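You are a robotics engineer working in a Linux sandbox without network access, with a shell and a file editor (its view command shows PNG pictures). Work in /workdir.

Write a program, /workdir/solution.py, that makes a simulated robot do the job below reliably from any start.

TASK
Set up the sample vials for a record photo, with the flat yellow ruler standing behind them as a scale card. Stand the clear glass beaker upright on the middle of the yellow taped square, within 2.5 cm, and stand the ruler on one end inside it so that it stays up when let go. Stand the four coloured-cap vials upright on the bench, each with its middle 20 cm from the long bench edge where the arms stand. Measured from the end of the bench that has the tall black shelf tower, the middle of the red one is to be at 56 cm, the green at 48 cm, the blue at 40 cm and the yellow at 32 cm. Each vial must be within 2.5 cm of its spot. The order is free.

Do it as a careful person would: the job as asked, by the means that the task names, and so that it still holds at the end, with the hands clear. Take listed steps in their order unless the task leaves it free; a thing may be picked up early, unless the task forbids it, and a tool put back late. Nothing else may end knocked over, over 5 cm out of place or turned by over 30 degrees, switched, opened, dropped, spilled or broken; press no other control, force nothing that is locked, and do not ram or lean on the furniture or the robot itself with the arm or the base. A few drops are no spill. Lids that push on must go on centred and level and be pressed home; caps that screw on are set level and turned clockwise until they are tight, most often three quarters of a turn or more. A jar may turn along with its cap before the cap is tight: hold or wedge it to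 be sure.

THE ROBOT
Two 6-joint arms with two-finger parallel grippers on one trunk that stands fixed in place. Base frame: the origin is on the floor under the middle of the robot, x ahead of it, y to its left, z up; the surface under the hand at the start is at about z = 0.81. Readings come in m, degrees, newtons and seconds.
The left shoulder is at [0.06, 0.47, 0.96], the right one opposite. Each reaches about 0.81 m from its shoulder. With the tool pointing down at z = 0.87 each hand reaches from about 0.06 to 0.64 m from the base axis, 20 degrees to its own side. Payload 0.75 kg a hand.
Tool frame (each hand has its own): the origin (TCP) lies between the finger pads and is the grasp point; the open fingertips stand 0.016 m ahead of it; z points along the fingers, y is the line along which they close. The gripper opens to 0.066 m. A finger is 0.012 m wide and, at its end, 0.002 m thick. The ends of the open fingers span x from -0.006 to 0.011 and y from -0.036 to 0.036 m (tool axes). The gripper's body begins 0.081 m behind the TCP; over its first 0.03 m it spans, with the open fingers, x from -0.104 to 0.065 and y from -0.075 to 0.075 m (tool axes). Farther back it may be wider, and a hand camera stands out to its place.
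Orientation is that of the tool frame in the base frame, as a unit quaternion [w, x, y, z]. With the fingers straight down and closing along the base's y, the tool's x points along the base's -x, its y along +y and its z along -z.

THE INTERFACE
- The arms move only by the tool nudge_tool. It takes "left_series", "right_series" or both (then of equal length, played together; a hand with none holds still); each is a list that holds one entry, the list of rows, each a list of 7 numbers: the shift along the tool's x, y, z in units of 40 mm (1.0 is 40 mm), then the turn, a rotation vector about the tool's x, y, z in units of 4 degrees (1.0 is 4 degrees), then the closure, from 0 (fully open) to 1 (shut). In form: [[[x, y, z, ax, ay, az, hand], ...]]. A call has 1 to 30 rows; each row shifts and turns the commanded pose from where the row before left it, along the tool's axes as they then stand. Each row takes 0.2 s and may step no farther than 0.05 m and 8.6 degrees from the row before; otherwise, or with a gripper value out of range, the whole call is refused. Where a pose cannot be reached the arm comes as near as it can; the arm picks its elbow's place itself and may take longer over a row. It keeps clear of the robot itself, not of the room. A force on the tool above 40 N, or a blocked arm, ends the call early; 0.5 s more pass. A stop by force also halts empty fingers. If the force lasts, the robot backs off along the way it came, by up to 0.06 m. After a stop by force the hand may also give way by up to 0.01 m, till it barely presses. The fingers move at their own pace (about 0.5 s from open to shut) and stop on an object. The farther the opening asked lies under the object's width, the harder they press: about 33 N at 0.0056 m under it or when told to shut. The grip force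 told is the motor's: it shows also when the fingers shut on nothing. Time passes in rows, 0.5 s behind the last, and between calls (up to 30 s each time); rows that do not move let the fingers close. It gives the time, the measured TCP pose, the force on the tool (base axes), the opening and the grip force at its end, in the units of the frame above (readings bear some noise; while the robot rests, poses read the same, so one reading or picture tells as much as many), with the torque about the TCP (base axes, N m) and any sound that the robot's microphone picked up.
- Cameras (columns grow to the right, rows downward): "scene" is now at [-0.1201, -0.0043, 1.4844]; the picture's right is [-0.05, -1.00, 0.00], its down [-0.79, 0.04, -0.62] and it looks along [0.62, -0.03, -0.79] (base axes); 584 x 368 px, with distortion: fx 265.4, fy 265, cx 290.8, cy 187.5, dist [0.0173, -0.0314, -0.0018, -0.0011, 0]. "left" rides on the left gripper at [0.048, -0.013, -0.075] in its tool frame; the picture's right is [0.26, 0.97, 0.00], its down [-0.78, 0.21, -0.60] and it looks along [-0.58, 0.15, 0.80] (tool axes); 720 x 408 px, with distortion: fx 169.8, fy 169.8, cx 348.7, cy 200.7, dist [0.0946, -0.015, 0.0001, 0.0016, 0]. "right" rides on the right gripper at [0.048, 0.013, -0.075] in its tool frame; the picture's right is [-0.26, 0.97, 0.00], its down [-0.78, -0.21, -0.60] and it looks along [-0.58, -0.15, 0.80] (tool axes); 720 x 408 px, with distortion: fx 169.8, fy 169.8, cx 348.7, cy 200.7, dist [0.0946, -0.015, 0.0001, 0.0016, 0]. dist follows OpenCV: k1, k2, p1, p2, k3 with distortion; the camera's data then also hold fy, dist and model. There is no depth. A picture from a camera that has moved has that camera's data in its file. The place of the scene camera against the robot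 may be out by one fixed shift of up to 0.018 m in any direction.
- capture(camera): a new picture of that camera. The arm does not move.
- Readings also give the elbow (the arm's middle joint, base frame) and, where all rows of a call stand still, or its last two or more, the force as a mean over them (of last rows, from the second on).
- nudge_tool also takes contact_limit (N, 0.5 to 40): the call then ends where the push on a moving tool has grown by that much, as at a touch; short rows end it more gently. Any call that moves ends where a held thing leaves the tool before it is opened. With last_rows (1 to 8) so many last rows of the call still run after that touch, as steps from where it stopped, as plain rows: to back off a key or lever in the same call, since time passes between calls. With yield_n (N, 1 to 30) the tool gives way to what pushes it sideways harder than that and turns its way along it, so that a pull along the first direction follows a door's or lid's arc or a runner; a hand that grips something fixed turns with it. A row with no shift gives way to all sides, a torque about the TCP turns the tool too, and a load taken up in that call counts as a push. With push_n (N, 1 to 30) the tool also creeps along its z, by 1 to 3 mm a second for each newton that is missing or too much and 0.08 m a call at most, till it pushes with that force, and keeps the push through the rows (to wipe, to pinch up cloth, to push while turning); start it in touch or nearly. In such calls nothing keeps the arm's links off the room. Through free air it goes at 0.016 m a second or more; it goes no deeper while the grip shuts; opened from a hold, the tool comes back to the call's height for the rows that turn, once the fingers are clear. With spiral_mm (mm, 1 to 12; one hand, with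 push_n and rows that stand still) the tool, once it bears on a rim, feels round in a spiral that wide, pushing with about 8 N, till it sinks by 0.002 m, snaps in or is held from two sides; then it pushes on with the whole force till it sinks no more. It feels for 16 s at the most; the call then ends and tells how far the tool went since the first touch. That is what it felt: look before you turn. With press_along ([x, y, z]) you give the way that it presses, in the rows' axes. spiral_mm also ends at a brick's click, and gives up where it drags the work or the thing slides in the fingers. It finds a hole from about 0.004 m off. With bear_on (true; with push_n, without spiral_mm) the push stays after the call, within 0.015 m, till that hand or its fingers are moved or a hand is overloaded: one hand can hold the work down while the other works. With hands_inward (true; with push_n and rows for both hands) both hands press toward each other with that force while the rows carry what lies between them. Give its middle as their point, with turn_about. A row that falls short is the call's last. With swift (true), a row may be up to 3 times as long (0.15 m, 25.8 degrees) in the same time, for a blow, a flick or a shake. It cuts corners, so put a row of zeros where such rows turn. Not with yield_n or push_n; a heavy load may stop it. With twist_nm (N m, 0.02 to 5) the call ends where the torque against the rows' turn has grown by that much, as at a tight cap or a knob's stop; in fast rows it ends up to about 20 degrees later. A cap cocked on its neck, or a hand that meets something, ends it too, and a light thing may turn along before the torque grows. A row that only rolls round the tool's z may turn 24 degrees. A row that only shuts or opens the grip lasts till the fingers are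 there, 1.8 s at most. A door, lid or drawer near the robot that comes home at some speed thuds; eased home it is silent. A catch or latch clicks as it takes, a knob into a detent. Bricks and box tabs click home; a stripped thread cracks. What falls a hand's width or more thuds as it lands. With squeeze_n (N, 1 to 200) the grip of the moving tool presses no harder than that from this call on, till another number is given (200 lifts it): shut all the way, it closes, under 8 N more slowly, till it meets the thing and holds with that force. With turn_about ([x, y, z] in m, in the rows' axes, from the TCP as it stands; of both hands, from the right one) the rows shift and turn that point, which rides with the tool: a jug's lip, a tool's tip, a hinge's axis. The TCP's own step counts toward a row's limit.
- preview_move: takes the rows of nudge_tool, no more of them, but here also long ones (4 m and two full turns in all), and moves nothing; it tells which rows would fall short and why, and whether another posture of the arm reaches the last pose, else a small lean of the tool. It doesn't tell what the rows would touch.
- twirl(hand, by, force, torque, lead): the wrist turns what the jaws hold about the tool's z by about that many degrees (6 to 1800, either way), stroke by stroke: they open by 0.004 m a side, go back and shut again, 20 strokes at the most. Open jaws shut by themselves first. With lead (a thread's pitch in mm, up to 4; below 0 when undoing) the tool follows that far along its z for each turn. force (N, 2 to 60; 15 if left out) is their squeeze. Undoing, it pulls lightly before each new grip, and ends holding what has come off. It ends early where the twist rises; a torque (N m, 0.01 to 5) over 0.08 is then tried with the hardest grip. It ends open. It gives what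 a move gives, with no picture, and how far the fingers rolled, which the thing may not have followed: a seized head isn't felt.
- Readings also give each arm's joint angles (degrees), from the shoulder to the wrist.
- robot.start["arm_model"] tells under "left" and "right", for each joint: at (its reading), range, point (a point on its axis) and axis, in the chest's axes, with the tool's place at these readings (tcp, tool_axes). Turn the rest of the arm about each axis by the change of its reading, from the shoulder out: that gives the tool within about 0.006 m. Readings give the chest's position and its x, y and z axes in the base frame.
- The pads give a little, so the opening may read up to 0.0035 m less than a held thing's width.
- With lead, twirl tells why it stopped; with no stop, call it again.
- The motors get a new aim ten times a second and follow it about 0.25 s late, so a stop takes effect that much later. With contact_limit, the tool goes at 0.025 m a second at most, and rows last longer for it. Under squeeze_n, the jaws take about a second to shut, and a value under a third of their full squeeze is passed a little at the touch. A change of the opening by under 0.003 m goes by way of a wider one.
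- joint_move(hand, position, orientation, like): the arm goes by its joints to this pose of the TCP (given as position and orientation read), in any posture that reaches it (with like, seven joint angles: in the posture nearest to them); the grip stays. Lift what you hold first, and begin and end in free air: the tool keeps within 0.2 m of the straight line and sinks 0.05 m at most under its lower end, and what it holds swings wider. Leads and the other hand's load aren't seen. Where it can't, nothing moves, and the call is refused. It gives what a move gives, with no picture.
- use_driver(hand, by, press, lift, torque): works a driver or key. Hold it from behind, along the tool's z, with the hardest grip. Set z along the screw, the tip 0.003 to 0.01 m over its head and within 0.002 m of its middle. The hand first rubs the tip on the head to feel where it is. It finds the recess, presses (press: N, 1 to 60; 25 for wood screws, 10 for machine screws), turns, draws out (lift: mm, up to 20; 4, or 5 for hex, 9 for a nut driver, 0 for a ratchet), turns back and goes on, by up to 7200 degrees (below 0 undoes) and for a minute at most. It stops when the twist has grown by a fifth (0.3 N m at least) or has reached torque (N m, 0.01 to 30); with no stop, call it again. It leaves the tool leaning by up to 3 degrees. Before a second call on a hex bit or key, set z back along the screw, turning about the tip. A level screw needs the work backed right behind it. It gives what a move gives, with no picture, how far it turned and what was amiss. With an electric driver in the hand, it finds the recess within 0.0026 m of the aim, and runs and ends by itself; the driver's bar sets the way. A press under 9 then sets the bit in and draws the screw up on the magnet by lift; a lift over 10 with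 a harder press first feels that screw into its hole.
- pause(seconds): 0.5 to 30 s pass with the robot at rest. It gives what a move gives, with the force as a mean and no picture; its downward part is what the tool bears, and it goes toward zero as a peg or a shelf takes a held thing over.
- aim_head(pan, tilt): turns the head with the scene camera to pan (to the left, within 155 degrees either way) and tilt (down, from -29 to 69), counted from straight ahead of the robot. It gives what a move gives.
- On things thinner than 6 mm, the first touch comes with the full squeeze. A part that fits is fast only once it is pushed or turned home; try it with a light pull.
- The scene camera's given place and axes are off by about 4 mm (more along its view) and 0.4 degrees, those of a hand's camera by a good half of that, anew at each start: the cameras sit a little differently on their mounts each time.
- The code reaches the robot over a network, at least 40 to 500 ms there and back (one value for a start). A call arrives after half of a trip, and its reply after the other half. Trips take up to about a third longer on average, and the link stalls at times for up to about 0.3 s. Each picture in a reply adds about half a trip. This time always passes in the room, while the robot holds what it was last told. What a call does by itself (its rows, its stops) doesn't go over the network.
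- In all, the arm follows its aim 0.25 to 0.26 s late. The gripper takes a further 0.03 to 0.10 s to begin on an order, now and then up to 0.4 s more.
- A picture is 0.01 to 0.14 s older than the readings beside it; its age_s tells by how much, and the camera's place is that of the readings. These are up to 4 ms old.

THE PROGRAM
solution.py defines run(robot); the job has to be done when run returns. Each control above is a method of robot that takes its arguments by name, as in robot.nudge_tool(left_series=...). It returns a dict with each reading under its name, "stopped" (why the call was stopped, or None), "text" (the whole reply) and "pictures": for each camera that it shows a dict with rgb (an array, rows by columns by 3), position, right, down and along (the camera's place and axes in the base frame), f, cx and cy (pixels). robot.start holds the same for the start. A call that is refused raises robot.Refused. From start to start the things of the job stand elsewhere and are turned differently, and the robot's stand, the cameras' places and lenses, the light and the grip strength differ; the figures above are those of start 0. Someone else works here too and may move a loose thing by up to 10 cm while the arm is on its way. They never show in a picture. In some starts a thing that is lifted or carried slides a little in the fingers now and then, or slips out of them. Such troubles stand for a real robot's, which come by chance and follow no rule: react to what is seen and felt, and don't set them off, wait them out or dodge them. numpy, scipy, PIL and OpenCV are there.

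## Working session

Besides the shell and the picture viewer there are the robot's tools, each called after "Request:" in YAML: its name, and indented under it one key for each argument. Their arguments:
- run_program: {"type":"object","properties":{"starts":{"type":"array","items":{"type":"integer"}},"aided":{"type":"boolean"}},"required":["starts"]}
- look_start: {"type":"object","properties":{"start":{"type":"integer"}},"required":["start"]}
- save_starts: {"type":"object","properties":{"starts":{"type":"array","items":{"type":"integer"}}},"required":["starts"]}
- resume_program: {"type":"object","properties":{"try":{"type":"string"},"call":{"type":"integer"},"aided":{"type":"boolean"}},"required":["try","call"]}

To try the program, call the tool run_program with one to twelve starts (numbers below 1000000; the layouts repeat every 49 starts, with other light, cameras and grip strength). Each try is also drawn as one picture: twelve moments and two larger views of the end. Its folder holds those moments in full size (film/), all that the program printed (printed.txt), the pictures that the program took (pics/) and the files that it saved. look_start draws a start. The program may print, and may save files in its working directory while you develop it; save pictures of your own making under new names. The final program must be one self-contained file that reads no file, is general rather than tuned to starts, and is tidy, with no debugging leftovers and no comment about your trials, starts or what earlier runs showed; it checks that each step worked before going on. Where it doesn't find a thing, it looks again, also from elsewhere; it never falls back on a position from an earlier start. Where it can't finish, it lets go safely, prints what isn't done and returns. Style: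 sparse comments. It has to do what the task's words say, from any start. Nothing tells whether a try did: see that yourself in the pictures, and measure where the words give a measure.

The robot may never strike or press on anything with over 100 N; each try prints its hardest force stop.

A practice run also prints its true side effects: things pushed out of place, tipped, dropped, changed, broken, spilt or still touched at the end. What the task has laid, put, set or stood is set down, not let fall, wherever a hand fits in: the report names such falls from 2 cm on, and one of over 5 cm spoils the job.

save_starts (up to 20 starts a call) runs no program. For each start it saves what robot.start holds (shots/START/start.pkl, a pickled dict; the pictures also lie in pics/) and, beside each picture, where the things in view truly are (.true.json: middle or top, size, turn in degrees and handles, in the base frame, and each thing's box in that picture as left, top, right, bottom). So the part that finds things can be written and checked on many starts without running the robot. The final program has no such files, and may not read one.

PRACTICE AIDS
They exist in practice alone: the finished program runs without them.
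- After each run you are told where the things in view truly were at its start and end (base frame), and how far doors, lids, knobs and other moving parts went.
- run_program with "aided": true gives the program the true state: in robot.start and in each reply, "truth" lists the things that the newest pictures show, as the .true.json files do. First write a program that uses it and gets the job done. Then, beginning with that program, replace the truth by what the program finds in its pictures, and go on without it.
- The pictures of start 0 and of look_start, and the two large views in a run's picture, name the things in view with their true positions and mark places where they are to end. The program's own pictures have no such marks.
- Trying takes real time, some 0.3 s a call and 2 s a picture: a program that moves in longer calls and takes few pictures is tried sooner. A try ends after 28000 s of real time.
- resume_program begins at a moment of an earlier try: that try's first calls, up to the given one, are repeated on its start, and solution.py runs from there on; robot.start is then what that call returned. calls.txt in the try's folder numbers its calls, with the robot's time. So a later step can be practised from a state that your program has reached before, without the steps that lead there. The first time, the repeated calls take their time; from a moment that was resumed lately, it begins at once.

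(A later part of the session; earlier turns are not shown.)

```bash
cd /workdir; ls; ls dev src runs | head -120; wc -l src/*.py solution.py
```

```text
dev
pics
runs
shots
solution.py
src
start0
view
dev:
a1.py
a2.py
base.py
build.py
e1.py
e2.py
e3.py
e4.py
ed.py
fit1.py
g1.py
g10.py
g2.py
g3.py
g4.py
g5.py
g6.py
g7.py
g8.py
g9.py
kin.py
lib.py
mo.py
ov.py
p1.py
p2.py
p3.py
pnp.py
rd.py
rep.py
s1.py
t1.py
t2.py
t3.py
t4.py
t5.py
t6.py
tab.py
wrap.py
x1.py
x2.py
x3.py

runs:
002_start1
003_start4
004_start2
005_start2
006_start0
006_start1
006_start10
006_start11
006_start16
006_start17
006_start3
006_start5
006_start7
006_start9
007_start0
008_start0
009_start11
010_start0
010_start11
010_start2
010_start5
011_start0
011_start11
011_start2
011_start5
012_start1
012_start16
012_start3
012_start4
012_start6
012_start7
013_start1
013_start5
014_start10
014_start12
014_start13
014_start14
014_start15
014_start17
014_start18
014_start19
014_start8
014_start9
015_start10
015_start14
015_start5

src:
a_base.py
b_world.py
c_plan.py
d_hand.py
e_job.py
   356 src/a_base.py
   558 src/b_world.py
   280 src/c_plan.py
    99 src/d_hand.py
   254 src/e_job.py
  1618 solution.py
  3165 total
```

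```bash
cd /workdir; cat src/a_base.py
```

```text
"""Sets up four sample vials and a ruler standing in a beaker for a record photo.

One filter estimates the things on the bench together with the errors of the cameras and
the arms. Every grasp is aimed from fresh pictures, and every result is looked at again.
"""
import collections
import contextlib
import itertools

import cv2
import numpy as np
from scipy.spatial import cKDTree
from scipy.spatial.transform import Rotation

BENCH_Z = 0.81
ROW_FROM_EDGE = 0.20
ROW_FROM_END = {"red": 0.56, "green": 0.48, "blue": 0.40, "yellow": 0.32}

VIAL_H, VIAL_R, CAP_R, CAP_AT = 0.046, 0.0075, 0.0068, 0.0445
BEAKER_H, BEAKER_R = 0.095, 0.034
RULER_L, RULER_W, RULER_T = 0.312, 0.034, 0.003
TAPE_AT, TAPE_W = 0.049, 0.008
HUES = {"red": (0, 20), "yellow": (54, 29), "green": (138, 35), "blue": (213, 25)}

HANDS = ("left", "right")
OPEN, TIP = 0.066, 0.016
# Finger sections in the tool frame: z, x from, x to, then y from, y to beyond the pad.
FINGER = np.array([[0.016, -0.0055, 0.005, 0.0, 0.002],
                   [-0.040, -0.017, 0.016, 0.005, 0.023],
                   [-0.055, -0.022, 0.023, 0.006, 0.027],
                   [-0.081, -0.022, 0.018, 0.007, 0.028]])
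UP = np.array([0.0, 0.0, 1.0])


class Trouble(Exception):
    """A step did not go as planned."""


def unit(v):
    return v / np.maximum(np.linalg.norm(v, axis=-1, keepdims=True), 1e-12)


def turn(vector):
    return cv2.Rodrigues(np.array(vector, float))[0]


def turn_of(matrix):
    return Rotation.from_matrix(matrix).as_rotvec()


def heading(yaw):
    return np.stack([np.cos(yaw), np.sin(yaw), np.zeros_like(yaw, float)], -1)


def on_bench(xy, height=0.0):
    xy = np.asarray(xy, float)[..., :2]
    return np.concatenate([xy, np.full(xy.shape[:-1] + (1,), BENCH_Z + height)], -1)


def wrap(angle, period=2 * np.pi):
    return (angle + period / 2) % period - period / 2


def tool_axes(yaw, tilt):
    """The tool leaning from straight down by tilt, toward yaw; its fingers close level."""
    return turn(UP * yaw) @ turn([0, np.pi - tilt, 0])


def ruler_axes(state):
    return turn(UP * state[3]) @ turn([0, state[4], 0]) @ turn([state[5], 0, 0])


def compose(frame, pose):
    return frame[0] + frame[1] @ pose[0], frame[1] @ pose[1]


def relative(frame, pose):
    return frame[1].T @ (pose[0] - frame[0]), frame[1].T @ pose[1]


def shifted(pose, vector):
    return pose[0] + vector, pose[1]


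def carried(pose, points):
    return points @ pose[1].T + pose[0]


def facing(pose):
    return np.arctan2(-pose[1][0, 1], pose[1][1, 1])


def blend(a, b, share):
    return a[0] + share * (b[0] - a[0]), turn(share * turn_of(b[1] @ a[1].T)) @ a[1]


def trace(waypoints, step):
    """Poses after the first waypoint, at most step apart; a turn counts as a 0.25 m lever's arc."""
    poses = []
    for a, b in zip(waypoints, waypoints[1:]):
        length = max(np.linalg.norm(b[0] - a[0]), 0.25 * np.linalg.norm(turn_of(b[1] @ a[1].T)))
        count = int(np.ceil(length / step))
        poses += [blend(a, b, (k + 1) / count) for k in range(count)]
    return poses or [waypoints[-1]]


class Arm:
    """Kinematics of one arm, in radians and the base frame."""

    JOINTS = [0, 1, 3, 4, 5, 6]

    def __init__(self, model, chest):
        pick = lambda key: np.array(model[key], float)[self.JOINTS]
        self.zero, self.range = np.radians(pick("at")), np.radians(pick("range"))
        self.axes, self.points = unit(pick("axis")), pick("point") + chest
        self.tcp = np.array(model["tcp"]) + chest
        self.tool = Rotation.from_matrix(np.array(model["tool_axes"]).T).as_matrix()
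        self.shoulder = self.points[1]
        self.wrist_back = np.linalg.norm(self.tcp - self.points[4])
        self.links = np.linalg.norm(np.diff(self.points[[1, 2, 4]], axis=0), axis=1)

    def chain(self, q):
        R, t, axes, points = np.eye(3), np.zeros(3), [], []
        for axis, point, angle in zip(self.axes, self.points, q - self.zero):
            axes.append(R @ axis)
            points.append(R @ point + t)
            R = R @ turn(axis * angle)
            t = points[-1] - R @ point
        return R @ self.tcp + t, R @ self.tool, np.array(axes), np.array(points)

    def pose(self, q):
        return self.chain(q)[:2]

    def jacobian(self, q):
        p, _, axes, points = self.chain(q)
        return np.vstack([np.cross(axes, p - points).T, axes.T])

    def solve(self, p, R, q):
        q = np.array(q, float)
        for _ in range(40):
            here, now, axes, points = self.chain(q)
            error = np.r_[p - here, 0.2 * turn_of(R @ now.T)]
            if np.linalg.norm(error) < 2e-5:
                break
            J = np.vstack([np.cross(axes, here - points).T, 0.2 * axes.T])
            step = np.linalg.solve(J.T @ J + 2e-5 * np.eye(6), J.T @ error)
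            q += step / max(1.0, np.abs(step).max() / 0.3)
        return q

    def azimuth(self, p):
        return np.arctan2(p[1] - self.shoulder[1], p[0] - self.shoulder[0])

    def wrist(self, p, R):
        return p - self.wrist_back * R[:, 2] - self.shoulder

    def bend(self, p, R):
        """Angle between the forearm and the tool; the wrist is singular where it is zero."""
        wrist = self.wrist(p, R)
        length, (upper, fore) = np.linalg.norm(wrist), self.links
        cosine = np.clip((fore ** 2 + length ** 2 - upper ** 2) / (2 * fore * length), -1, 1)
        forearm = turn(unit(np.cross(UP, wrist)) * np.arccos(cosine)) @ unit(wrist)
        return np.arccos(np.clip(forearm @ R[:, 2], -1, 1))


class Picture:
    """A white-balanced picture with its lens; position and axes are the best known pose."""

    def __init__(self, camera, data):
        self.camera = camera
        self.position = self.read_position = np.array(data["position"], float)
        axes = np.array([data["right"], data["down"], data["along"]], float).T
        self.axes = self.read_axes = Rotation.from_matrix(axes).as_matrix()
        self.f = np.array([data["f"], data.get("fy", data["f"])], float)
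        self.centre = np.array([data["cx"], data["cy"]], float)
        self.dist = np.array(data.get("dist", np.zeros(5)), float)
        rgb = np.asarray(data["rgb"], np.float32)
        self.size = np.array(rgb.shape[1::-1])
        self.hidden = np.zeros(rgb.shape[:2], np.float32)
        self.widest = np.linalg.norm(self.rays([[0, 0], self.size], np.eye(3))[:, :2], axis=1).max()

        glare = np.clip((rgb[..., :2].min(2) - 235) / 15, 0, 1)
        grey = rgb.mean(2)
        low, high = np.percentile(grey, [15, 60])
        cast = np.median(rgb[(grey >= low) & (grey <= high)], axis=0) + 1.0
        rgb = rgb * (cast.mean() / cast)
        self.grey = rgb.mean(2)
        self.light = np.log(self.grey + 12.0)
        self.warmth = (rgb @ [0.5, 0.5, -0.6]).astype(np.float32)
        rgb = cv2.GaussianBlur(rgb, (0, 0), 0.6)
        hue = cv2.cvtColor(rgb, cv2.COLOR_RGB2HSV)[..., 0]
        chroma, value = rgb.max(2) - rgb.min(2), rgb.max(2)
        self.tint, self.vivid = {}, {}
        for name, (middle, half) in HUES.items():
            fits = np.clip(3.0 - 3.0 * np.abs(wrap(hue - middle, 360.0)) / half + 0.75, 0, 1)
            self.tint[name] = (chroma * fits).astype(np.float32)
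            self.vivid[name] = self.tint[name] / (value + 50.0)
        self.yellowish = np.maximum(np.clip(self.vivid["yellow"] / 0.15, 0, 1), glare)
        self.cache = {}

    def project(self, points, pose=None):
        position, axes = pose or (self.position, self.axes)
        local = (points - position) @ axes
        depth = np.maximum(local[..., 2], 1e-6)
        x, y = local[..., 0] / depth, local[..., 1] / depth
        r2 = x * x + y * y
        beyond = r2 > 1.2 * self.widest ** 2
        r2 = np.where(beyond, 0.0, r2)
        k1, k2, p1, p2, k3 = self.dist
        gain = 1 + r2 * (k1 + r2 * (k2 + r2 * k3))
        bent = np.stack([x * gain + 2 * p1 * x * y + p2 * (r2 + 2 * x * x),
                         y * gain + 2 * p2 * x * y + p1 * (r2 + 2 * y * y)], -1)
        return np.where(beyond[..., None], -1e4, bent * self.f + self.centre)

    def rays(self, pixels, axes=None):
        flat = ((np.array(pixels, float) - self.centre) / self.f).reshape(-1, 1, 2)
        flat = cv2.undistortPointsIter(flat, np.eye(3), self.dist, None, None, (3, 50, 1e-8))
        return np.c_[flat[:, 0], np.ones(len(flat))] @ (self.axes if axes is None else axes).T

    def at_height(self, pixel, height):
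        ray = self.rays([pixel])[0]
        return self.position + ray * (BENCH_Z + height - self.position[2]) / min(ray[2], -1e-3)

    def sample(self, image, pixels, outside=0.0):
        flat = np.asarray(pixels, np.float32).reshape(-1, 2)
        grid = np.resize(flat, (len(flat) // 1024 + 1, 1024, 2))
        values = cv2.remap(image, grid, None, cv2.INTER_LINEAR, borderValue=(outside,) * 4)
        return values.reshape((-1,) + image.shape[2:])[:len(flat)].reshape(
            np.shape(pixels)[:-1] + image.shape[2:])

    def shows(self, pixels, margin=3):
        inside = ((pixels > margin) & (pixels < self.size - 1 - margin)).all(-1)
        return inside & (self.sample(self.hidden, pixels) < 0.5)

    def hide(self, points):
        pixels = self.project(points)
        pixels = pixels[pixels[:, 0] > -5e3]
        if len(pixels) > 2:
            hull = cv2.convexHull(pixels.round().astype(np.int32))
            cv2.fillConvexPoly(self.hidden, hull, 1.0)
            cv2.polylines(self.hidden, [hull], True, 1.0, 7)

    def normals(self, points, along, outward=None):
        """Unit normals in the picture of lines through the points."""
        pixels = self.project(points)
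        tangent = unit(self.project(points + 1e-4 * along) - pixels)
        normal = np.stack([-tangent[..., 1], tangent[..., 0]], -1)
        if outward is not None:
            out = self.project(points + 1e-4 * outward) - pixels
            normal *= np.sign((normal * out).sum(-1, keepdims=True))
        return normal

    def pixel_size(self, points):
        """Pixels per metre at the points, across the line of sight."""
        sight = unit(points - self.position)
        first = unit(np.cross(sight, self.axes[:, 1]))
        steps = [self.project(points + 1e-3 * way) - self.project(points)
                 for way in (first, np.cross(sight, first))]
        return np.sqrt(np.abs(np.linalg.det(np.stack(steps, -1)))) / 1e-3

    def blobs(self, colour):
        """Rows of column, row, diameter and vividness of the round patches of a cap colour."""
        if colour not in self.cache:
            tint, vivid = self.tint[colour], self.vivid[colour]
            crest = cv2.dilate(tint, np.ones((7, 7), np.uint8))
            mask = (vivid > 0.085) & (tint > 0.45 * crest)
            count, labels, stats, _ = cv2.connectedComponentsWithStats(mask.astype(np.uint8))
            found = []
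            for label in range(1, count):
                left, top, width, height, area = stats[label]
                if area < 3 or max(width, height) > 70:
                    continue
                box = np.s_[top:top + height, left:left + width]
                rows, columns = np.nonzero(labels[box] == label)
                weight = tint[box][rows, columns]
                vividness = np.percentile(vivid[box][rows, columns], 80)
                middle = np.array([columns @ weight, rows @ weight]) / weight.sum()
                if area > 30:
                    shape = cv2.moments(cv2.convexHull(np.c_[columns, rows].astype(np.int32)))
                    if shape["m00"] > 15:
                        middle = np.array([shape["m10"], shape["m01"]]) / shape["m00"]
                        area = shape["m00"] + width + height
                if vividness > 0.12 and max(width, height) < 2.2 * np.sqrt(area) + 1:
                    found.append([*(middle + [left, top]), np.sqrt(area * 4 / np.pi), vividness])
            self.cache[colour] = np.array(found).reshape(-1, 4)
        return self.cache[colour]

    def gaps(self, name):
        """Each pixel's distance from the nearest one that may belong to the named thing."""
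        mask = np.zeros(self.hidden.shape, np.uint8)
        if name in HUES:
            columns, rows = self.blobs(name)[:, :2].round().astype(int).T
            mask[rows, columns] = 1
        else:
            crest = cv2.dilate(self.warmth, np.ones((5, 5)))
            mask[(self.yellowish > 0.7) & (self.warmth > 0.6 * crest)] = 1
            if name == "ruler":
                mask -= cv2.erode(mask, np.ones((3, 3), np.uint8))
        return np.minimum(cv2.distanceTransform(1 - mask, cv2.DIST_L2, 3), 1e3)

    def grain(self):
        """Per pixel, the fine edges' direction as a doubled angle, and how faint they are."""
        if "grain" not in self.cache:
            light = cv2.GaussianBlur(self.light, (0, 0), 0.6)
            gx, gy = (cv2.Scharr(light, cv2.CV_32F, k, 1 - k) for k in (1, 0))
            tensor = cv2.GaussianBlur(np.dstack([gx * gx - gy * gy, 2 * gx * gy, gx * gx + gy * gy]),
                                      (0, 0), 0.9)
            floor = 6.0 * np.median(tensor[..., 2][self.hidden < 0.5][::7])
            contrast = cv2.morphologyEx(cv2.GaussianBlur(self.light, (0, 0), 1.2), cv2.MORPH_GRADIENT, np.ones((5, 5)))
            self.cache["grain"] = np.dstack([tensor[..., :2] / (tensor[..., 2:] + floor) * (1 - self.hidden[..., None]),
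                                             np.clip((0.8 - contrast) / 0.3, 0, 1)])
        return self.cache["grain"]

    def edginess(self, points, along, faint):
        """How well edges run along lines through the points, and which points the picture shows."""
        pixels, normal = self.project(points), self.normals(points, along)
        grain = self.sample(self.grain(), pixels)
        fit = (grain[..., 0] * (normal[..., 0] ** 2 - normal[..., 1] ** 2)
               + grain[..., 1] * 2 * normal[..., 0] * normal[..., 1])
        return fit * (grain[..., 2] if faint else 1), self.shows(pixels)


class Belief:
    """A Gaussian over named blocks of numbers."""

    def __init__(self):
        self.mean, self.cov, self.index = np.zeros(0), np.zeros((0, 0)), {}

    def __getitem__(self, name):
        return self.mean[self.index[name]]

    def reset(self, name, mean, spread):
        if name not in self.index:
            self.index[name] = len(self.mean) + np.arange(len(mean))
            self.mean, self.cov = np.pad(self.mean, (0, len(mean))), np.pad(self.cov, (0, len(mean)))
        index = self.index[name]
        self.mean[index] = mean
        self.cov[index], self.cov[:, index] = 0.0, 0.0
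        self.cov[np.ix_(index, index)] = spread if np.ndim(spread) == 2 else np.diag(np.square(spread))

    def fade(self, name, keep, sigma):
        index = self.index[name]
        self.mean[index] *= keep
        self.cov[index] *= keep
        self.cov[:, index] *= keep
        self.cov[index, index] += (1 - keep ** 2) * np.square(sigma)

    def gain(self, index, J):
        """Kalman gain for rows J over the numbers at index, scaled to unit noise."""
        inner = np.eye(len(index)) + J.T @ J @ self.cov[np.ix_(index, index)]
        return self.cov[:, index] @ np.linalg.solve(inner, J.T)

    def absorb(self, index, J, innovation):
        gain = self.gain(index, J)
        self.mean += gain @ innovation
        self.cov -= gain @ J @ self.cov[index]
        self.cov = (self.cov + self.cov.T) / 2
```

```bash
cd /workdir; cat src/e_job.py
```

```text
class Job:
    ORDER = ("beaker", "ruler", "blue", "yellow", "green", "red")
    MOST_MOVES, MOST_FAILURES = 30, 6

    def __init__(self, robot):
        self.robot, self.world = robot, World(robot.start)
        self.planner = Planner(self.world)
        self.hands = {name: Hand(robot, self.world, name) for name in HANDS}
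        self.failures = collections.Counter()
        self.mishaps = (Trouble, robot.Refused)

    def look(self, camera):
        data = self.robot.capture(camera=camera)["pictures"][camera]
        return self.world.admit(camera, data, OPEN if camera == "scene" else self.hands[camera].opening)

    def survey(self):
        """Finds everything anew, with both hands out of the way."""
        world = self.world
        scene = world.overview = self.look("scene")
        if "square" not in world.placed:
            world.find_square(scene)
        if "ruler" not in world.placed:
            world.find_lying_ruler(scene)
        for colour in set(HUES) - world.placed:
            world.find_vial([scene], colour)
        world.track(scene)
        views = [scene]
        for hand in reversed(HANDS):
            views.append(self.look(hand))
            world.track(views[-1])
        if "square" in world.placed and "bench" not in world.placed:
            world.find_bench(scene, views[1:])
            for view in views:
                world.track(view)
        for view in views:
            world.repose(view)
        for colour in HUES:
            world.find_vial(views, colour)
        world.find_beaker(views)
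        if not world.find_standing_ruler(views):
            world.find_lying_ruler(scene)
        for view in views:
            world.track(view, ["ruler"])

    def turn_head(self, pan):
        self.robot.aim_head(pan=pan, tilt=50)
        self.world.belief.fade("scene", 0.9, World.SCENE)

    def survey_from(self, lookout):
        self.turn_head(lookout.pan)
        for hand in self.hands.values():
            with contextlib.suppress(*self.mishaps):
                self.travel(hand, lookout_pose(hand.name, lookout), gripper_points(OPEN), step=0.03)
        self.survey()
        self.turn_head(LOOKOUTS[0].pan)
        for hand in self.hands.values():
            self.park(hand)

    def goal(self, name):
        if name not in HUES:
            return self.world.belief["square"][:2]
        bench = self.world.belief["bench"]
        return bench[:2] + (turn(UP * bench[2]) @ [ROW_FROM_EDGE, ROW_FROM_END[name], 0])[:2]

    def is_done(self, name, tolerance=0.011):
        world = self.world
        if not {name, "square", "bench"} <= world.placed:
            return False
        if name == "ruler":
            return world.ruler_stands()
        if name == "beaker":
            tolerance = max(tolerance, 0.021 if self.is_done("ruler") else 0.014)
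        return world.lying.get(name) is None and np.linalg.norm(world.belief[name][:2] - self.goal(name)) < tolerance

    def travel(self, hand, goal, shape, without=(), step=0.022):
        waypoints, _ = self.planner.route(hand.name, hand.q, hand.pose, goal, shape, self.planner.obstacles(without))
        if waypoints is None:
            raise Trouble(f"the {hand.name} hand has no clear way")
        hand.follow(waypoints[1:], step)

    def park(self, hand):
        goal = lookout_pose(hand.name)
        try:
            self.travel(hand, goal, gripper_points(hand.opening), step=0.03)
        except self.mishaps:
            back = -0.06 * unit(hand.arm.wrist(*hand.pose) * [1, 1, 0])
            with contextlib.suppress(*self.mishaps):
                hand.follow([shifted(hand.pose, back + max(goal[0][2] - hand.pose[0][2], 0) * UP)], 0.012)
        hand.jump(goal)
        hand.set_jaws(OPEN)

    def confirm(self, hand, name, reach=0.007):
        """Looks through the hand's camera; the thing has to be where it is believed to be."""
        world, picture = self.world, self.look(hand.name)
        world.loosen(name)
        seen = world.track(picture)
        if not (world.track_beaker(picture, reach) if name == "beaker" else seen.get(name, 0) > 0.5):
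            world.loosen(hand.name, np.radians([0.7] * 6))
            raise Trouble("it is not where it was")

    def take(self, hand, plan):
        """Closes in on the thing by sight and grips it. Gives the tool's pose in the thing's frame."""
        name, world = plan.name, self.world
        stance = relative(world.frame(name), plan.pick)

        def grasp():
            return compose(compose(world.frame(name), stance), plan.grip)

        self.travel(hand, view_pose(name, grasp()), gripper_points(OPEN), step=0.03)
        self.confirm(hand, name, 0.018)
        hand.set_jaws(JAWS[name])
        hand.follow([shifted(grasp(), HOVER * UP)], 0.015)
        self.confirm(hand, name)
        hand.settle(shifted(grasp(), 0.045 * UP), 0.004)
        if name == "ruler":
            hand.follow([shifted(grasp(), 0.012 * UP)], 0.008)
            self.confirm(hand, name)
            hand.settle(shifted(grasp(), 0.010 * UP))
            hand.touch_down(grasp())
        else:
            hand.follow([grasp()], 0.008)
            self.confirm(hand, name)
            hand.settle(grasp())
        grip = relative(compose(world.frame(name), stance), hand.pose)
        hand.trail = [hand.pose]
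        hand.set_jaws(0.0, 6)
        self.check_hold(hand, name)
        return grip

    @staticmethod
    def check_hold(hand, name):
        if not hand.holds(name):
            raise Trouble(f"the {hand.name} hand has no proper hold of it")

    def move(self, hand, plan):
        """Takes a thing and sets it down on the plan's place."""
        name, world, load = plan.name, self.world, self.planner.load(plan.name)
        self.take(hand, plan)
        world.placed -= load
        hand.follow([shifted(hand.pose, LIFT * UP)], 0.008)
        self.check_hold(hand, name)
        self.look(hand.name)
        release = compose(plan.place, plan.grip)
        self.travel(hand, shifted(release, LIFT * UP), self.planner.loaded_shape(plan), step=0.015)
        self.check_hold(hand, name)
        world.track(self.look(hand.name))
        hand.settle(shifted(release, 0.015 * UP), 0.003)
        hand.touch_down(release)
        if "ruler" in load:
            world.put_ruler(compose(plan.place, relative(plan.pick, world.ruler_pose())), World.RULER_LET_GO)
        if name != "ruler" and is_upright(plan.place):
            world.stand(name, plan.place[0])

    def stand_ruler(self, hand, plan):
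        """Raises the ruler, lowers it into the beaker by sight and leans it on the rim."""
        world = self.world

        def stage(number):
            frame = insertion(world.belief["beaker"], *plan.slant)[number]
            return compose(frame, relative(world.ruler_pose(), hand.pose))

        grip = self.take(hand, plan)
        world.put_ruler(relative(grip, (np.zeros(3), np.eye(3))), [0.006, 0.001, 0.001, 0.01, 0.05, 0.03], hand.name)
        hand.follow([shifted(hand.pose, LIFT * UP)], 0.008)
        self.check_hold(hand, "ruler")
        self.travel(hand, stage(0), self.planner.loaded_shape(plan), {"ruler"}, 0.018)
        for _ in range(2):
            world.loosen_grip()
            for camera in (hand.name, "scene"):
                picture = self.look(camera)
                if world.track(picture).get("ruler", 0) < 0.3:
                    raise Trouble("it is not in the hand as it was")
            hand.follow([stage(1)], 0.012)
        if not world.beaker_stayed(picture):
            raise Trouble("the beaker is not where it was")
        hand.settle(stage(1), 0.003)
        hand.follow([stage(2)], 0.008)
        hand.touch_down(stage(3))
        hand.follow([shifted(stage(4), max(hand.pose[0][2] - stage(3)[0][2], -0.005) * UP)], 0.006, 0.0)
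        world.put_ruler(world.ruler_pose(), World.RULER_LET_GO)

    def attempt(self, plan):
        """Carries out a plan. If it goes wrong, what is still held goes back where it was."""
        hand, name, world = self.hands[plan.hand], plan.name, self.world
        try:
            (self.stand_ruler if plan.slant else self.move)(hand, plan)
        except self.mishaps as trouble:
            print(f"{name}: {trouble}")
            self.failures[name] += 1
            world.placed.discard(name)
            if hand.holds(name):
                with contextlib.suppress(*self.mishaps):
                    hand.retrace()
                    hand.touch_down(hand.trail[0], 0.03)
        world.ruler_hand = None
        with contextlib.suppress(*self.mishaps):
            hand.set_jaws(max(JAWS[name], hand.opening), 5)
            hand.follow([shifted(hand.pose, -0.06 * hand.pose[1][:, 2] if name == "ruler" else HOVER * UP)], 0.008)
        self.park(hand)

    def next_plan(self):
        if not {"square", "bench"} <= self.world.placed:
            return None
        for name in sorted(self.ORDER, key=lambda name: self.failures[name] // 3):
            if name not in self.world.placed or self.is_done(name) or self.failures[name] >= self.MOST_FAILURES:
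                continue
            plan = (name != "ruler" or self.is_done("beaker")) and self.planner.plan(name, self.goal(name))
            if plan:
                return plan
        return None

    def find_work(self):
        """The next plan, after looking from elsewhere too while something is missing or undone."""
        self.survey()
        plan = self.next_plan()
        for lookout in LOOKOUTS[1:]:
            if plan or all(map(self.is_done, self.ORDER)):
                break
            self.survey_from(lookout)
            plan = self.next_plan()
        return plan

    def prepare(self):
        """Parks the hands, and learns the arms' errors from there and from their first pictures."""
        world = self.world
        first = [world.admit(hand, self.robot.start["pictures"][hand]) for hand in HANDS]
        self.turn_head(LOOKOUTS[0].pan)
        for hand in self.hands.values():
            hand.jump(lookout_pose(hand.name))
        self.survey()
        for picture in first:
            world.note_posture(picture.camera, picture.joints)
            world.track(picture)

    def run(self):
        try:
            self.prepare()
            plan = self.find_work()
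            for _ in range(self.MOST_MOVES):
                if plan is None:
                    break
                self.attempt(plan)
                plan = self.find_work()
        except self.mishaps as trouble:
            print(f"giving up: {trouble}")
        undone = [name if name in SHAPES.keys() - HUES else name + " vial"
                  for name in self.ORDER if not self.is_done(name, 0.021)]
        print("not in place: " + ", ".join(undone) if undone else "everything is in place")


def run(robot):
    Job(robot).run()
```

```bash
cd /workdir; cat src/b_world.py | head -330
```

```text
BEAKER_MARKS = np.vstack([BEAKER_R * heading(np.arange(4) * np.pi / 2) + BEAKER_H * UP, 0.5 * BEAKER_H * UP, 0 * UP])


def rectangle(half_x, half_y, count_x, count_y):
    """Points on a rectangle's sides, with the directions along and out of them."""
    points, outward = [], []
    for side in (-1, 1):
        for s in (np.arange(count_x) + 0.5) / count_x * 2 - 1:
            points.append([0.9 * s * half_x, side * half_y, 0])
            outward.append([0, side, 0])
        for s in (np.arange(count_y) + 0.5) / count_y * 2 - 1:
            points.append([side * half_x, 0.9 * s * half_y, 0])
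            outward.append([side, 0, 0])
    return np.array(points), np.array(outward, float)


def finger_points(opening, side, steps=4):
    depths = np.concatenate([np.linspace(a, b, steps, endpoint=False)
                             for a, b in zip(FINGER[:-1, 0], FINGER[1:, 0])] + [FINGER[-1:, 0]])
    x0, x1, y0, y1 = (np.interp(-depths, -FINGER[:, 0], FINGER[:, k]) for k in range(1, 5))
    return np.stack([np.c_[x, side * (opening / 2 + y), depths]
                     for x in (x0, (x0 + x1) / 2, x1) for y in (y0, y1)], 1)


def bench_view(picture, height, step, x_range=(0.10, 0.90), y_range=(-0.80, 0.80)):
    xs, ys = np.arange(*x_range, step), np.arange(*y_range, step)
    return xs, ys, picture.project(on_bench(np.stack(np.meshgrid(xs, ys, indexing="ij"), -1), height))


def match_yellow(picture, pattern, reach, yaws):
    """Best place and yaw of a flat yellow pattern on the bench, and how well it fits (0 to 1)."""
    step = 0.003
    xs, ys, pixels = bench_view(picture, 0.001, step)
    yellow = np.clip(picture.sample(picture.vivid["yellow"], pixels) / 0.15 - 0.8, 0, 1)
    span = np.arange(-int(reach / step), int(reach / step) + 1) * step
    dx, dy = np.meshgrid(span, span, indexing="ij")
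    best = (-np.inf, None)
    for yaw in yaws:
        inside, around = pattern(np.abs(dx * np.cos(yaw) + dy * np.sin(yaw)),
                                 np.abs(dy * np.cos(yaw) - dx * np.sin(yaw)))
        kernel = (inside / inside.sum() - around / around.sum()).astype(np.float32)
        score = cv2.filter2D(yellow, -1, kernel, borderType=cv2.BORDER_CONSTANT)
        i, j = np.unravel_index(score.argmax(), score.shape)
        best = max(best, (score[i, j], (xs[i], ys[j], yaw)), key=lambda b: b[0])
    return np.array(best[1]), best[0]


def square_pattern(a, b):
    ring = np.abs(np.maximum(a, b) - TAPE_AT)
    return ring < 0.005, (ring > 0.010) & (ring < 0.020)


def ruler_pattern(a, b):
    out = np.maximum(a - RULER_L / 2, b - RULER_W / 2)
    return out < 0, (out > 0.003) & (out < 0.018)


def vial_score(pictures, colour, cap, axis):
    """Evidence for a coloured cap with a pale body leading from it against the axis."""
    total = 0.0
    for picture in pictures:
        pixel = picture.project(cap)
        if not picture.shows(pixel):
            continue
        scale = picture.pixel_size(cap)
        blobs = picture.blobs(colour)
        size = blobs[:, 2] / (2 * CAP_R * scale + 0.8)
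        off = np.linalg.norm(blobs[:, :2] - pixel, axis=1) / (1.5 + 0.003 * scale)
        match = np.exp(-0.5 * off ** 2 - 0.5 * (np.log(size) / 0.35) ** 2).max(initial=0.0)
        body = cap - np.outer([0.016, 0.023, 0.030], axis)
        side = 0.014 * unit(np.cross(axis, cap - picture.position))
        middle, *beside = (picture.sample(picture.light, picture.project(body + k * side)).mean()
                           for k in (0, -1, 1))
        pale = np.clip(middle - np.mean(beside), -0.3, 0.7) + np.clip(middle - max(beside), -0.3, 0.3)
        merged = axis[2] * (picture.sample(picture.vivid[colour], pixel) > 0.12)
        total += match * (0.6 + pale) - 0.2 * (1 - match) * (1 - merged)
    return total


def beaker_score(picture, feet, faint=False):
    """Evidence for an upright beaker's rim, base and walls, even all round, at each of the feet.

    With faint, only edges as weak as those of far-off glass count.
    """
    feet = feet[:, None]
    level = (picture.position - feet) * [1, 1, 0]
    toward, aside = unit(level), np.cross(UP, unit(level))
    angles = (np.arange(32)[:, None] + 0.5) * np.pi / 16
    ring = np.cos(angles) * toward + np.sin(angles) * aside
    cosine = BEAKER_R / np.maximum(np.linalg.norm(level, axis=-1, keepdims=True), 1.01 * BEAKER_R)
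    walls = [np.linspace(0.010, BEAKER_H - 0.010, 8)[:, None] * UP
             + (BEAKER_R - 0.0005) * (cosine * toward + side * np.sqrt(1 - cosine ** 2) * aside) for side in (-1, 1)]
    points = feet + np.concatenate([(BEAKER_R + 0.0005) * ring + (BEAKER_H - 0.0015) * UP,
                                    (BEAKER_R - 0.002) * ring + 0.002 * UP, *walls], 1)
    along = np.concatenate([np.cross(UP, ring)] * 2 + [np.broadcast_to(UP, ring[:, :16].shape)], 1)
    edges, shown = picture.edginess(points, along, faint)
    arcs, shown = (values.reshape(-1, 20, 4).mean(2) for values in (edges, shown))
    weights = np.repeat([0.35 / 8, 0.25 / 8, 0.4 / 4], [8, 8, 4]) * (np.ones_like(shown) if faint else 0.15 + 0.85 * shown)
    weights /= weights.sum(1, keepdims=True)
    mean = (arcs * weights).sum(1)
    return mean - 0.4 * np.sqrt(((arcs - mean[:, None]) ** 2 * weights).sum(1))


def best_near(score, centre, reach, step):
    """The highest score on a grid round the centre, refined once, and where it is."""
    for _ in range(2):
        spans = [np.arange(-round(r / step), round(r / step) + 1) * step for r in reach]
        grid = centre + np.array(list(itertools.product(*spans)))
        scores = np.concatenate([score(part) for part in np.array_split(grid, len(grid) // 300 + 1)])
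        centre, reach, step = grid[scores.argmax()], np.minimum(reach, step), step / 3
    return scores.max(), centre


def lying_vial(xy, yaw, from_foot):
    """The frame of a fallen vial whose cap points to yaw: x down, z along it."""
    axis = heading(yaw)
    return on_bench(xy, VIAL_R) - from_foot * axis, np.column_stack([-UP, np.cross(UP, axis), axis])


def standing_ruler(beaker, yaw, lean, height=0.0):
    """The ruler's pose when it leans toward yaw with its foot over the beaker's floor."""
    axes = turn(UP * yaw) @ turn([0, lean - np.pi / 2, 0])
    foot = on_bench(beaker, 0.003 + height) - min(0.047 * np.tan(lean), 0.024) * heading(yaw)
    return foot + RULER_L / 2 * axes[:, 0], axes


class World:
    """What is known of the bench, the things on it and the robot's own errors.

    Blocks: "scene" (turn, shift), per hand its joint offsets and a posture-dependent "sway"
    (turn, shift), "square" and "bench" (x, y, yaw), "ruler" (place, yaw, pitch, roll),
    "beaker" (x, y) and per vial the place of its cap.
    """

    SCENE = np.r_[np.radians([0.4] * 3), [0.008] * 3]
    SWAY = np.r_[np.radians([0.4] * 3), [0.0015] * 3]
    RULER_LET_GO = [0.01] * 3 + [0.1] * 3

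    def __init__(self, start):
        self.belief = Belief()
        self.belief.reset("scene", np.zeros(6), self.SCENE)
        self.arms, self.mounts, self.posture = {}, {}, {}
        self.placed, self.lying, self.ruler_hand = set(), {}, None
        self.false_beakers, self.overview = [], None
        for hand in HANDS:
            arm = self.arms[hand] = Arm(start["arm_model"][hand], np.array(start["chest position"]))
            picture = Picture(hand, start["pictures"][hand])
            self.mounts[hand] = (arm.tool.T @ (picture.position - start[hand + "_position"]),
                                 arm.tool.T @ picture.axes)
            self.posture[hand] = arm.zero
            shift = arm.jacobian(arm.zero)[:3] / 0.010
            self.belief.reset(hand, np.zeros(6), np.linalg.inv(
                shift.T @ shift + np.eye(6) / np.radians(4.0) ** 2))
            self.belief.reset(hand + " sway", np.zeros(6), self.SWAY)

    def hand_pose(self, hand, q, state=None):
        state = state or self.belief
        p, R = self.arms[hand].pose(q + state[hand])
        sway = state[hand + " sway"]
        return p + sway[3:], turn(sway[:3]) @ R

    def joints_for(self, hand, p, R, near):
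        offsets, sway = self.belief[hand], self.belief[hand + " sway"]
        return self.arms[hand].solve(p - sway[3:], turn(-sway[:3]) @ R, near + offsets) - offsets

    def camera_pose(self, picture, state=None):
        state = state or self.belief
        if picture.camera == "scene":
            error = state["scene"]
            return picture.read_position + error[3:], picture.read_axes @ turn(error[:3])
        p, R = self.hand_pose(picture.camera, picture.joints, state)
        place, axes = self.mounts[picture.camera]
        return p + R @ place, R @ axes

    def note_posture(self, hand, q, keep=1.0):
        moved = np.linalg.norm(q - self.posture[hand])
        self.belief.fade(hand + " sway", keep * np.exp(-moved / 0.8), self.SWAY)
        self.posture[hand] = q

    def ruler_pose(self, state=None):
        state = state or self.belief
        pose = state["ruler"][:3], ruler_axes(state["ruler"])
        if self.ruler_hand:
            return compose(self.hand_pose(self.ruler_hand, self.posture[self.ruler_hand], state), pose)
        return pose

    def frame(self, name):
        """A thing's pose: the ruler's middle with x along it, else the foot with z along the axis."""
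        if name == "ruler":
            return self.ruler_pose()
        if self.lying.get(name) is None:
            return on_bench(self.belief[name]), np.eye(3)
        return lying_vial(self.belief[name], self.lying[name], CAP_AT - 0.003)

    def admit(self, camera, data, opening=OPEN):
        picture = Picture(camera, data)
        if camera != "scene":
            place, axes = self.mounts[camera]
            R = picture.read_axes @ axes.T
            picture.joints = self.arms[camera].solve(picture.read_position - R @ place, R, self.posture[camera])
            picture.opening = opening
            self.note_posture(camera, picture.joints, 0.98)
        self.repose(picture)
        if camera != "scene":
            p, R = self.hand_pose(camera, picture.joints)
            for side in (-1, 1):
                sections = finger_points(opening, side) @ R.T + p
                picture.hide(sections[:5].reshape(-1, 3))
                picture.hide(sections[4:].reshape(-1, 3))
        return picture

    def repose(self, picture):
        picture.position, picture.axes = self.camera_pose(picture)

    def outline(self, name, state, eye):
        """Points on the edges of a flat thing, with the directions along and out of them."""
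        values = state[name]
        if name == "square":
            points, outward = rectangle(TAPE_AT, TAPE_AT, 6, 6)
            R, origin = turn(UP * values[2]), on_bench(values)
        elif name == "ruler":
            points, outward = rectangle(RULER_L / 2, RULER_W / 2, 14, 4)
            origin, R = self.ruler_pose(state)
            sight = R.T @ (eye - origin) - points
            points[:, 2] = -RULER_T / 2 * np.sign(sight[:, 2]) * np.clip(
                20 * (unit(sight) * outward).sum(1), -1, 1)
        else:
            points = np.array([[x, 0, 0] for x in np.arange(1, 13) * 0.03]
                              + [[0, y, 0] for y in np.arange(1, 25) * 0.04])
            outward = np.repeat([[0, -1.0, 0], [-1.0, 0, 0]], [12, 24], axis=0)
            R, origin = turn(UP * values[2]), on_bench(values)
        return points @ R.T + origin, np.cross(UP, outward) @ R.T, outward @ R.T

    def linearise(self, picture, names, mean):
        """Pixels of the named things' points, and their slopes against the blocks involved."""
        camera = picture.camera
        mounts = {camera, self.ruler_hand or camera}
        blocks = sorted(mounts) + [hand + " sway" for hand in HANDS if hand in mounts] + names
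        state = {name: mean[self.belief.index[name]] for name in blocks}
        pose = self.camera_pose(picture, state)

        def points_of(name):
            if name in HUES:
                return state[name][None]
            if name == "beaker":
                return on_bench(state[name]) + BEAKER_MARKS
            return self.outline(name, state, pose[0])[0]

        points = {name: points_of(name) for name in names}
        stack = lambda parts: np.vstack(list(parts.values()))
        pixels = picture.project(stack(points), pose)
        slopes = []
        for block in blocks:
            for k in range(len(state[block])):
                state[block][k] += 1e-6
                changed = {name: points_of(name) for name in names
                           if name == block or (name == "ruler" and self.ruler_hand)}
                eye = pose if block in names else self.camera_pose(picture, state)
                moved = picture.project(stack({**points, **changed}), eye)
                slopes.append((moved - pixels) / 1e-6)
                state[block][k] -= 1e-6
        owner = np.repeat(names, [len(points[name]) for name in names])
        index = np.concatenate([self.belief.index[block] for block in blocks])
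        picture.position, picture.axes = pose
        return pixels, np.clip(np.stack(slopes, -1), -1e5, 1e5), owner, index, state

    def in_view(self, picture, name, state, pixels):
        shown = picture.shows(pixels)
        if name == "bench":
            points, _, outward = self.outline(name, state, picture.position)
            shown &= ((picture.position - points) * outward).sum(1) < 0.04
        return shown

    def rough_fit(self, picture, names):
        """A first guess of the belief's mean that lays the things on patches of their colour."""
        belief = self.belief
        pixels, J, owner, index, state = self.linearise(picture, names, belief.mean)
        usable = ((pixels > -60) & (pixels < picture.size + 60)).all(1)
        if "bench" in names:
            usable[owner == "bench"] = self.in_view(picture, "bench", state, pixels[owner == "bench"])
            outward = picture.normals(*self.outline("bench", state, picture.position))[usable[owner == "bench"]]
        if not usable.any():
            return belief.mean
        pixels, J, owner = pixels[usable], J[usable], owner[usable]
        worth = np.where(np.isin(owner, list(HUES)), 1.0, 0.1)

        # The search runs over standard deviations, along the directions that move the picture most.
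        values, vectors = np.linalg.eigh(belief.cov[np.ix_(index, index)])
        values, vectors = values[values > 1e-12], vectors[:, values > 1e-12]
        slopes = J @ (vectors * np.sqrt(values))
        weighted = (slopes * np.sqrt(worth * (0.05 + picture.shows(pixels)))[:, None, None]).reshape(-1, len(values))
        _, strength, ways = np.linalg.svd(weighted, full_matrices=False)
        slopes = slopes @ ways.T
        gaps = {name: picture.gaps(name) for name in set(owner) - {"bench"}}
        random, best = np.random.default_rng(0), np.zeros((1, len(ways)))
        for width, count in ((9, 4000), (5, 2000), (3, 1500), (2, 1000), (1.5, 600)):
            if width == 9:
                spread = np.minimum(strength / strength[:3].min(), 1) * random.choice([0.7, 1.5, 3.0], (count, 1))
            else:
                spread = np.minimum(width / strength, 0.15 * strength) * random.uniform(0.2, 1, (count, 1))
            draws = best[random.integers(len(best), size=count)]
            draws = np.vstack([best, draws + np.minimum(spread, 3 if width == 9 else 1) * random.standard_normal(draws.shape)])
            moved = pixels + np.einsum("pak,dk->dpa", slopes, draws, optimize=True)
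            near = np.zeros(moved.shape[:2])
            for name in set(owner):
                part = moved[:, owner == name]
                if name == "bench":
                    inner, outer = (picture.sample(picture.light, part + k * outward) for k in (-width, width))
                    near[:, owner == name] = np.clip(outer - inner, 0, 0.7)
                else:
                    near[:, owner == name] = 1 / (1 + (picture.sample(gaps[name], part, 1e3) / width) ** 2)
            score = np.where(picture.shows(moved), near, 0.25) @ worth - 0.015 * (draws ** 2).sum(1)
            best = draws[np.argsort(-score)[:int(2 * width ** 1.5)]]
        return belief.mean + belief.cov[:, index] @ (vectors / np.sqrt(values)) @ ways.T @ best[0]

    def find_edges(self, picture, name, pixels, state, gate):
        """Normals of a thing's outline, how far out the picture has it, and where it does."""
        points, along, outward = self.outline(name, state, picture.position)
        normal = picture.normals(points, along, outward)
        steps = np.arange(-gate - 2, gate + 3.0)
        line = pixels[:, None] + steps[:, None] * normal[:, None]
        image = -picture.grey if name == "bench" else picture.warmth
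        aside = lambda k: picture.sample(image, line + (k * normal)[:, None])
        if name == "square":
            half = ((picture.project(points + TAPE_W / 2 * outward) - pixels) * normal).sum(1, keepdims=True)
            half = np.clip(half, 0.5, 12)
            response = (aside(-0.6 * half) + aside(0.6 * half) - aside(-half - 1.5) - aside(half + 1.5)) / 2
        else:
```

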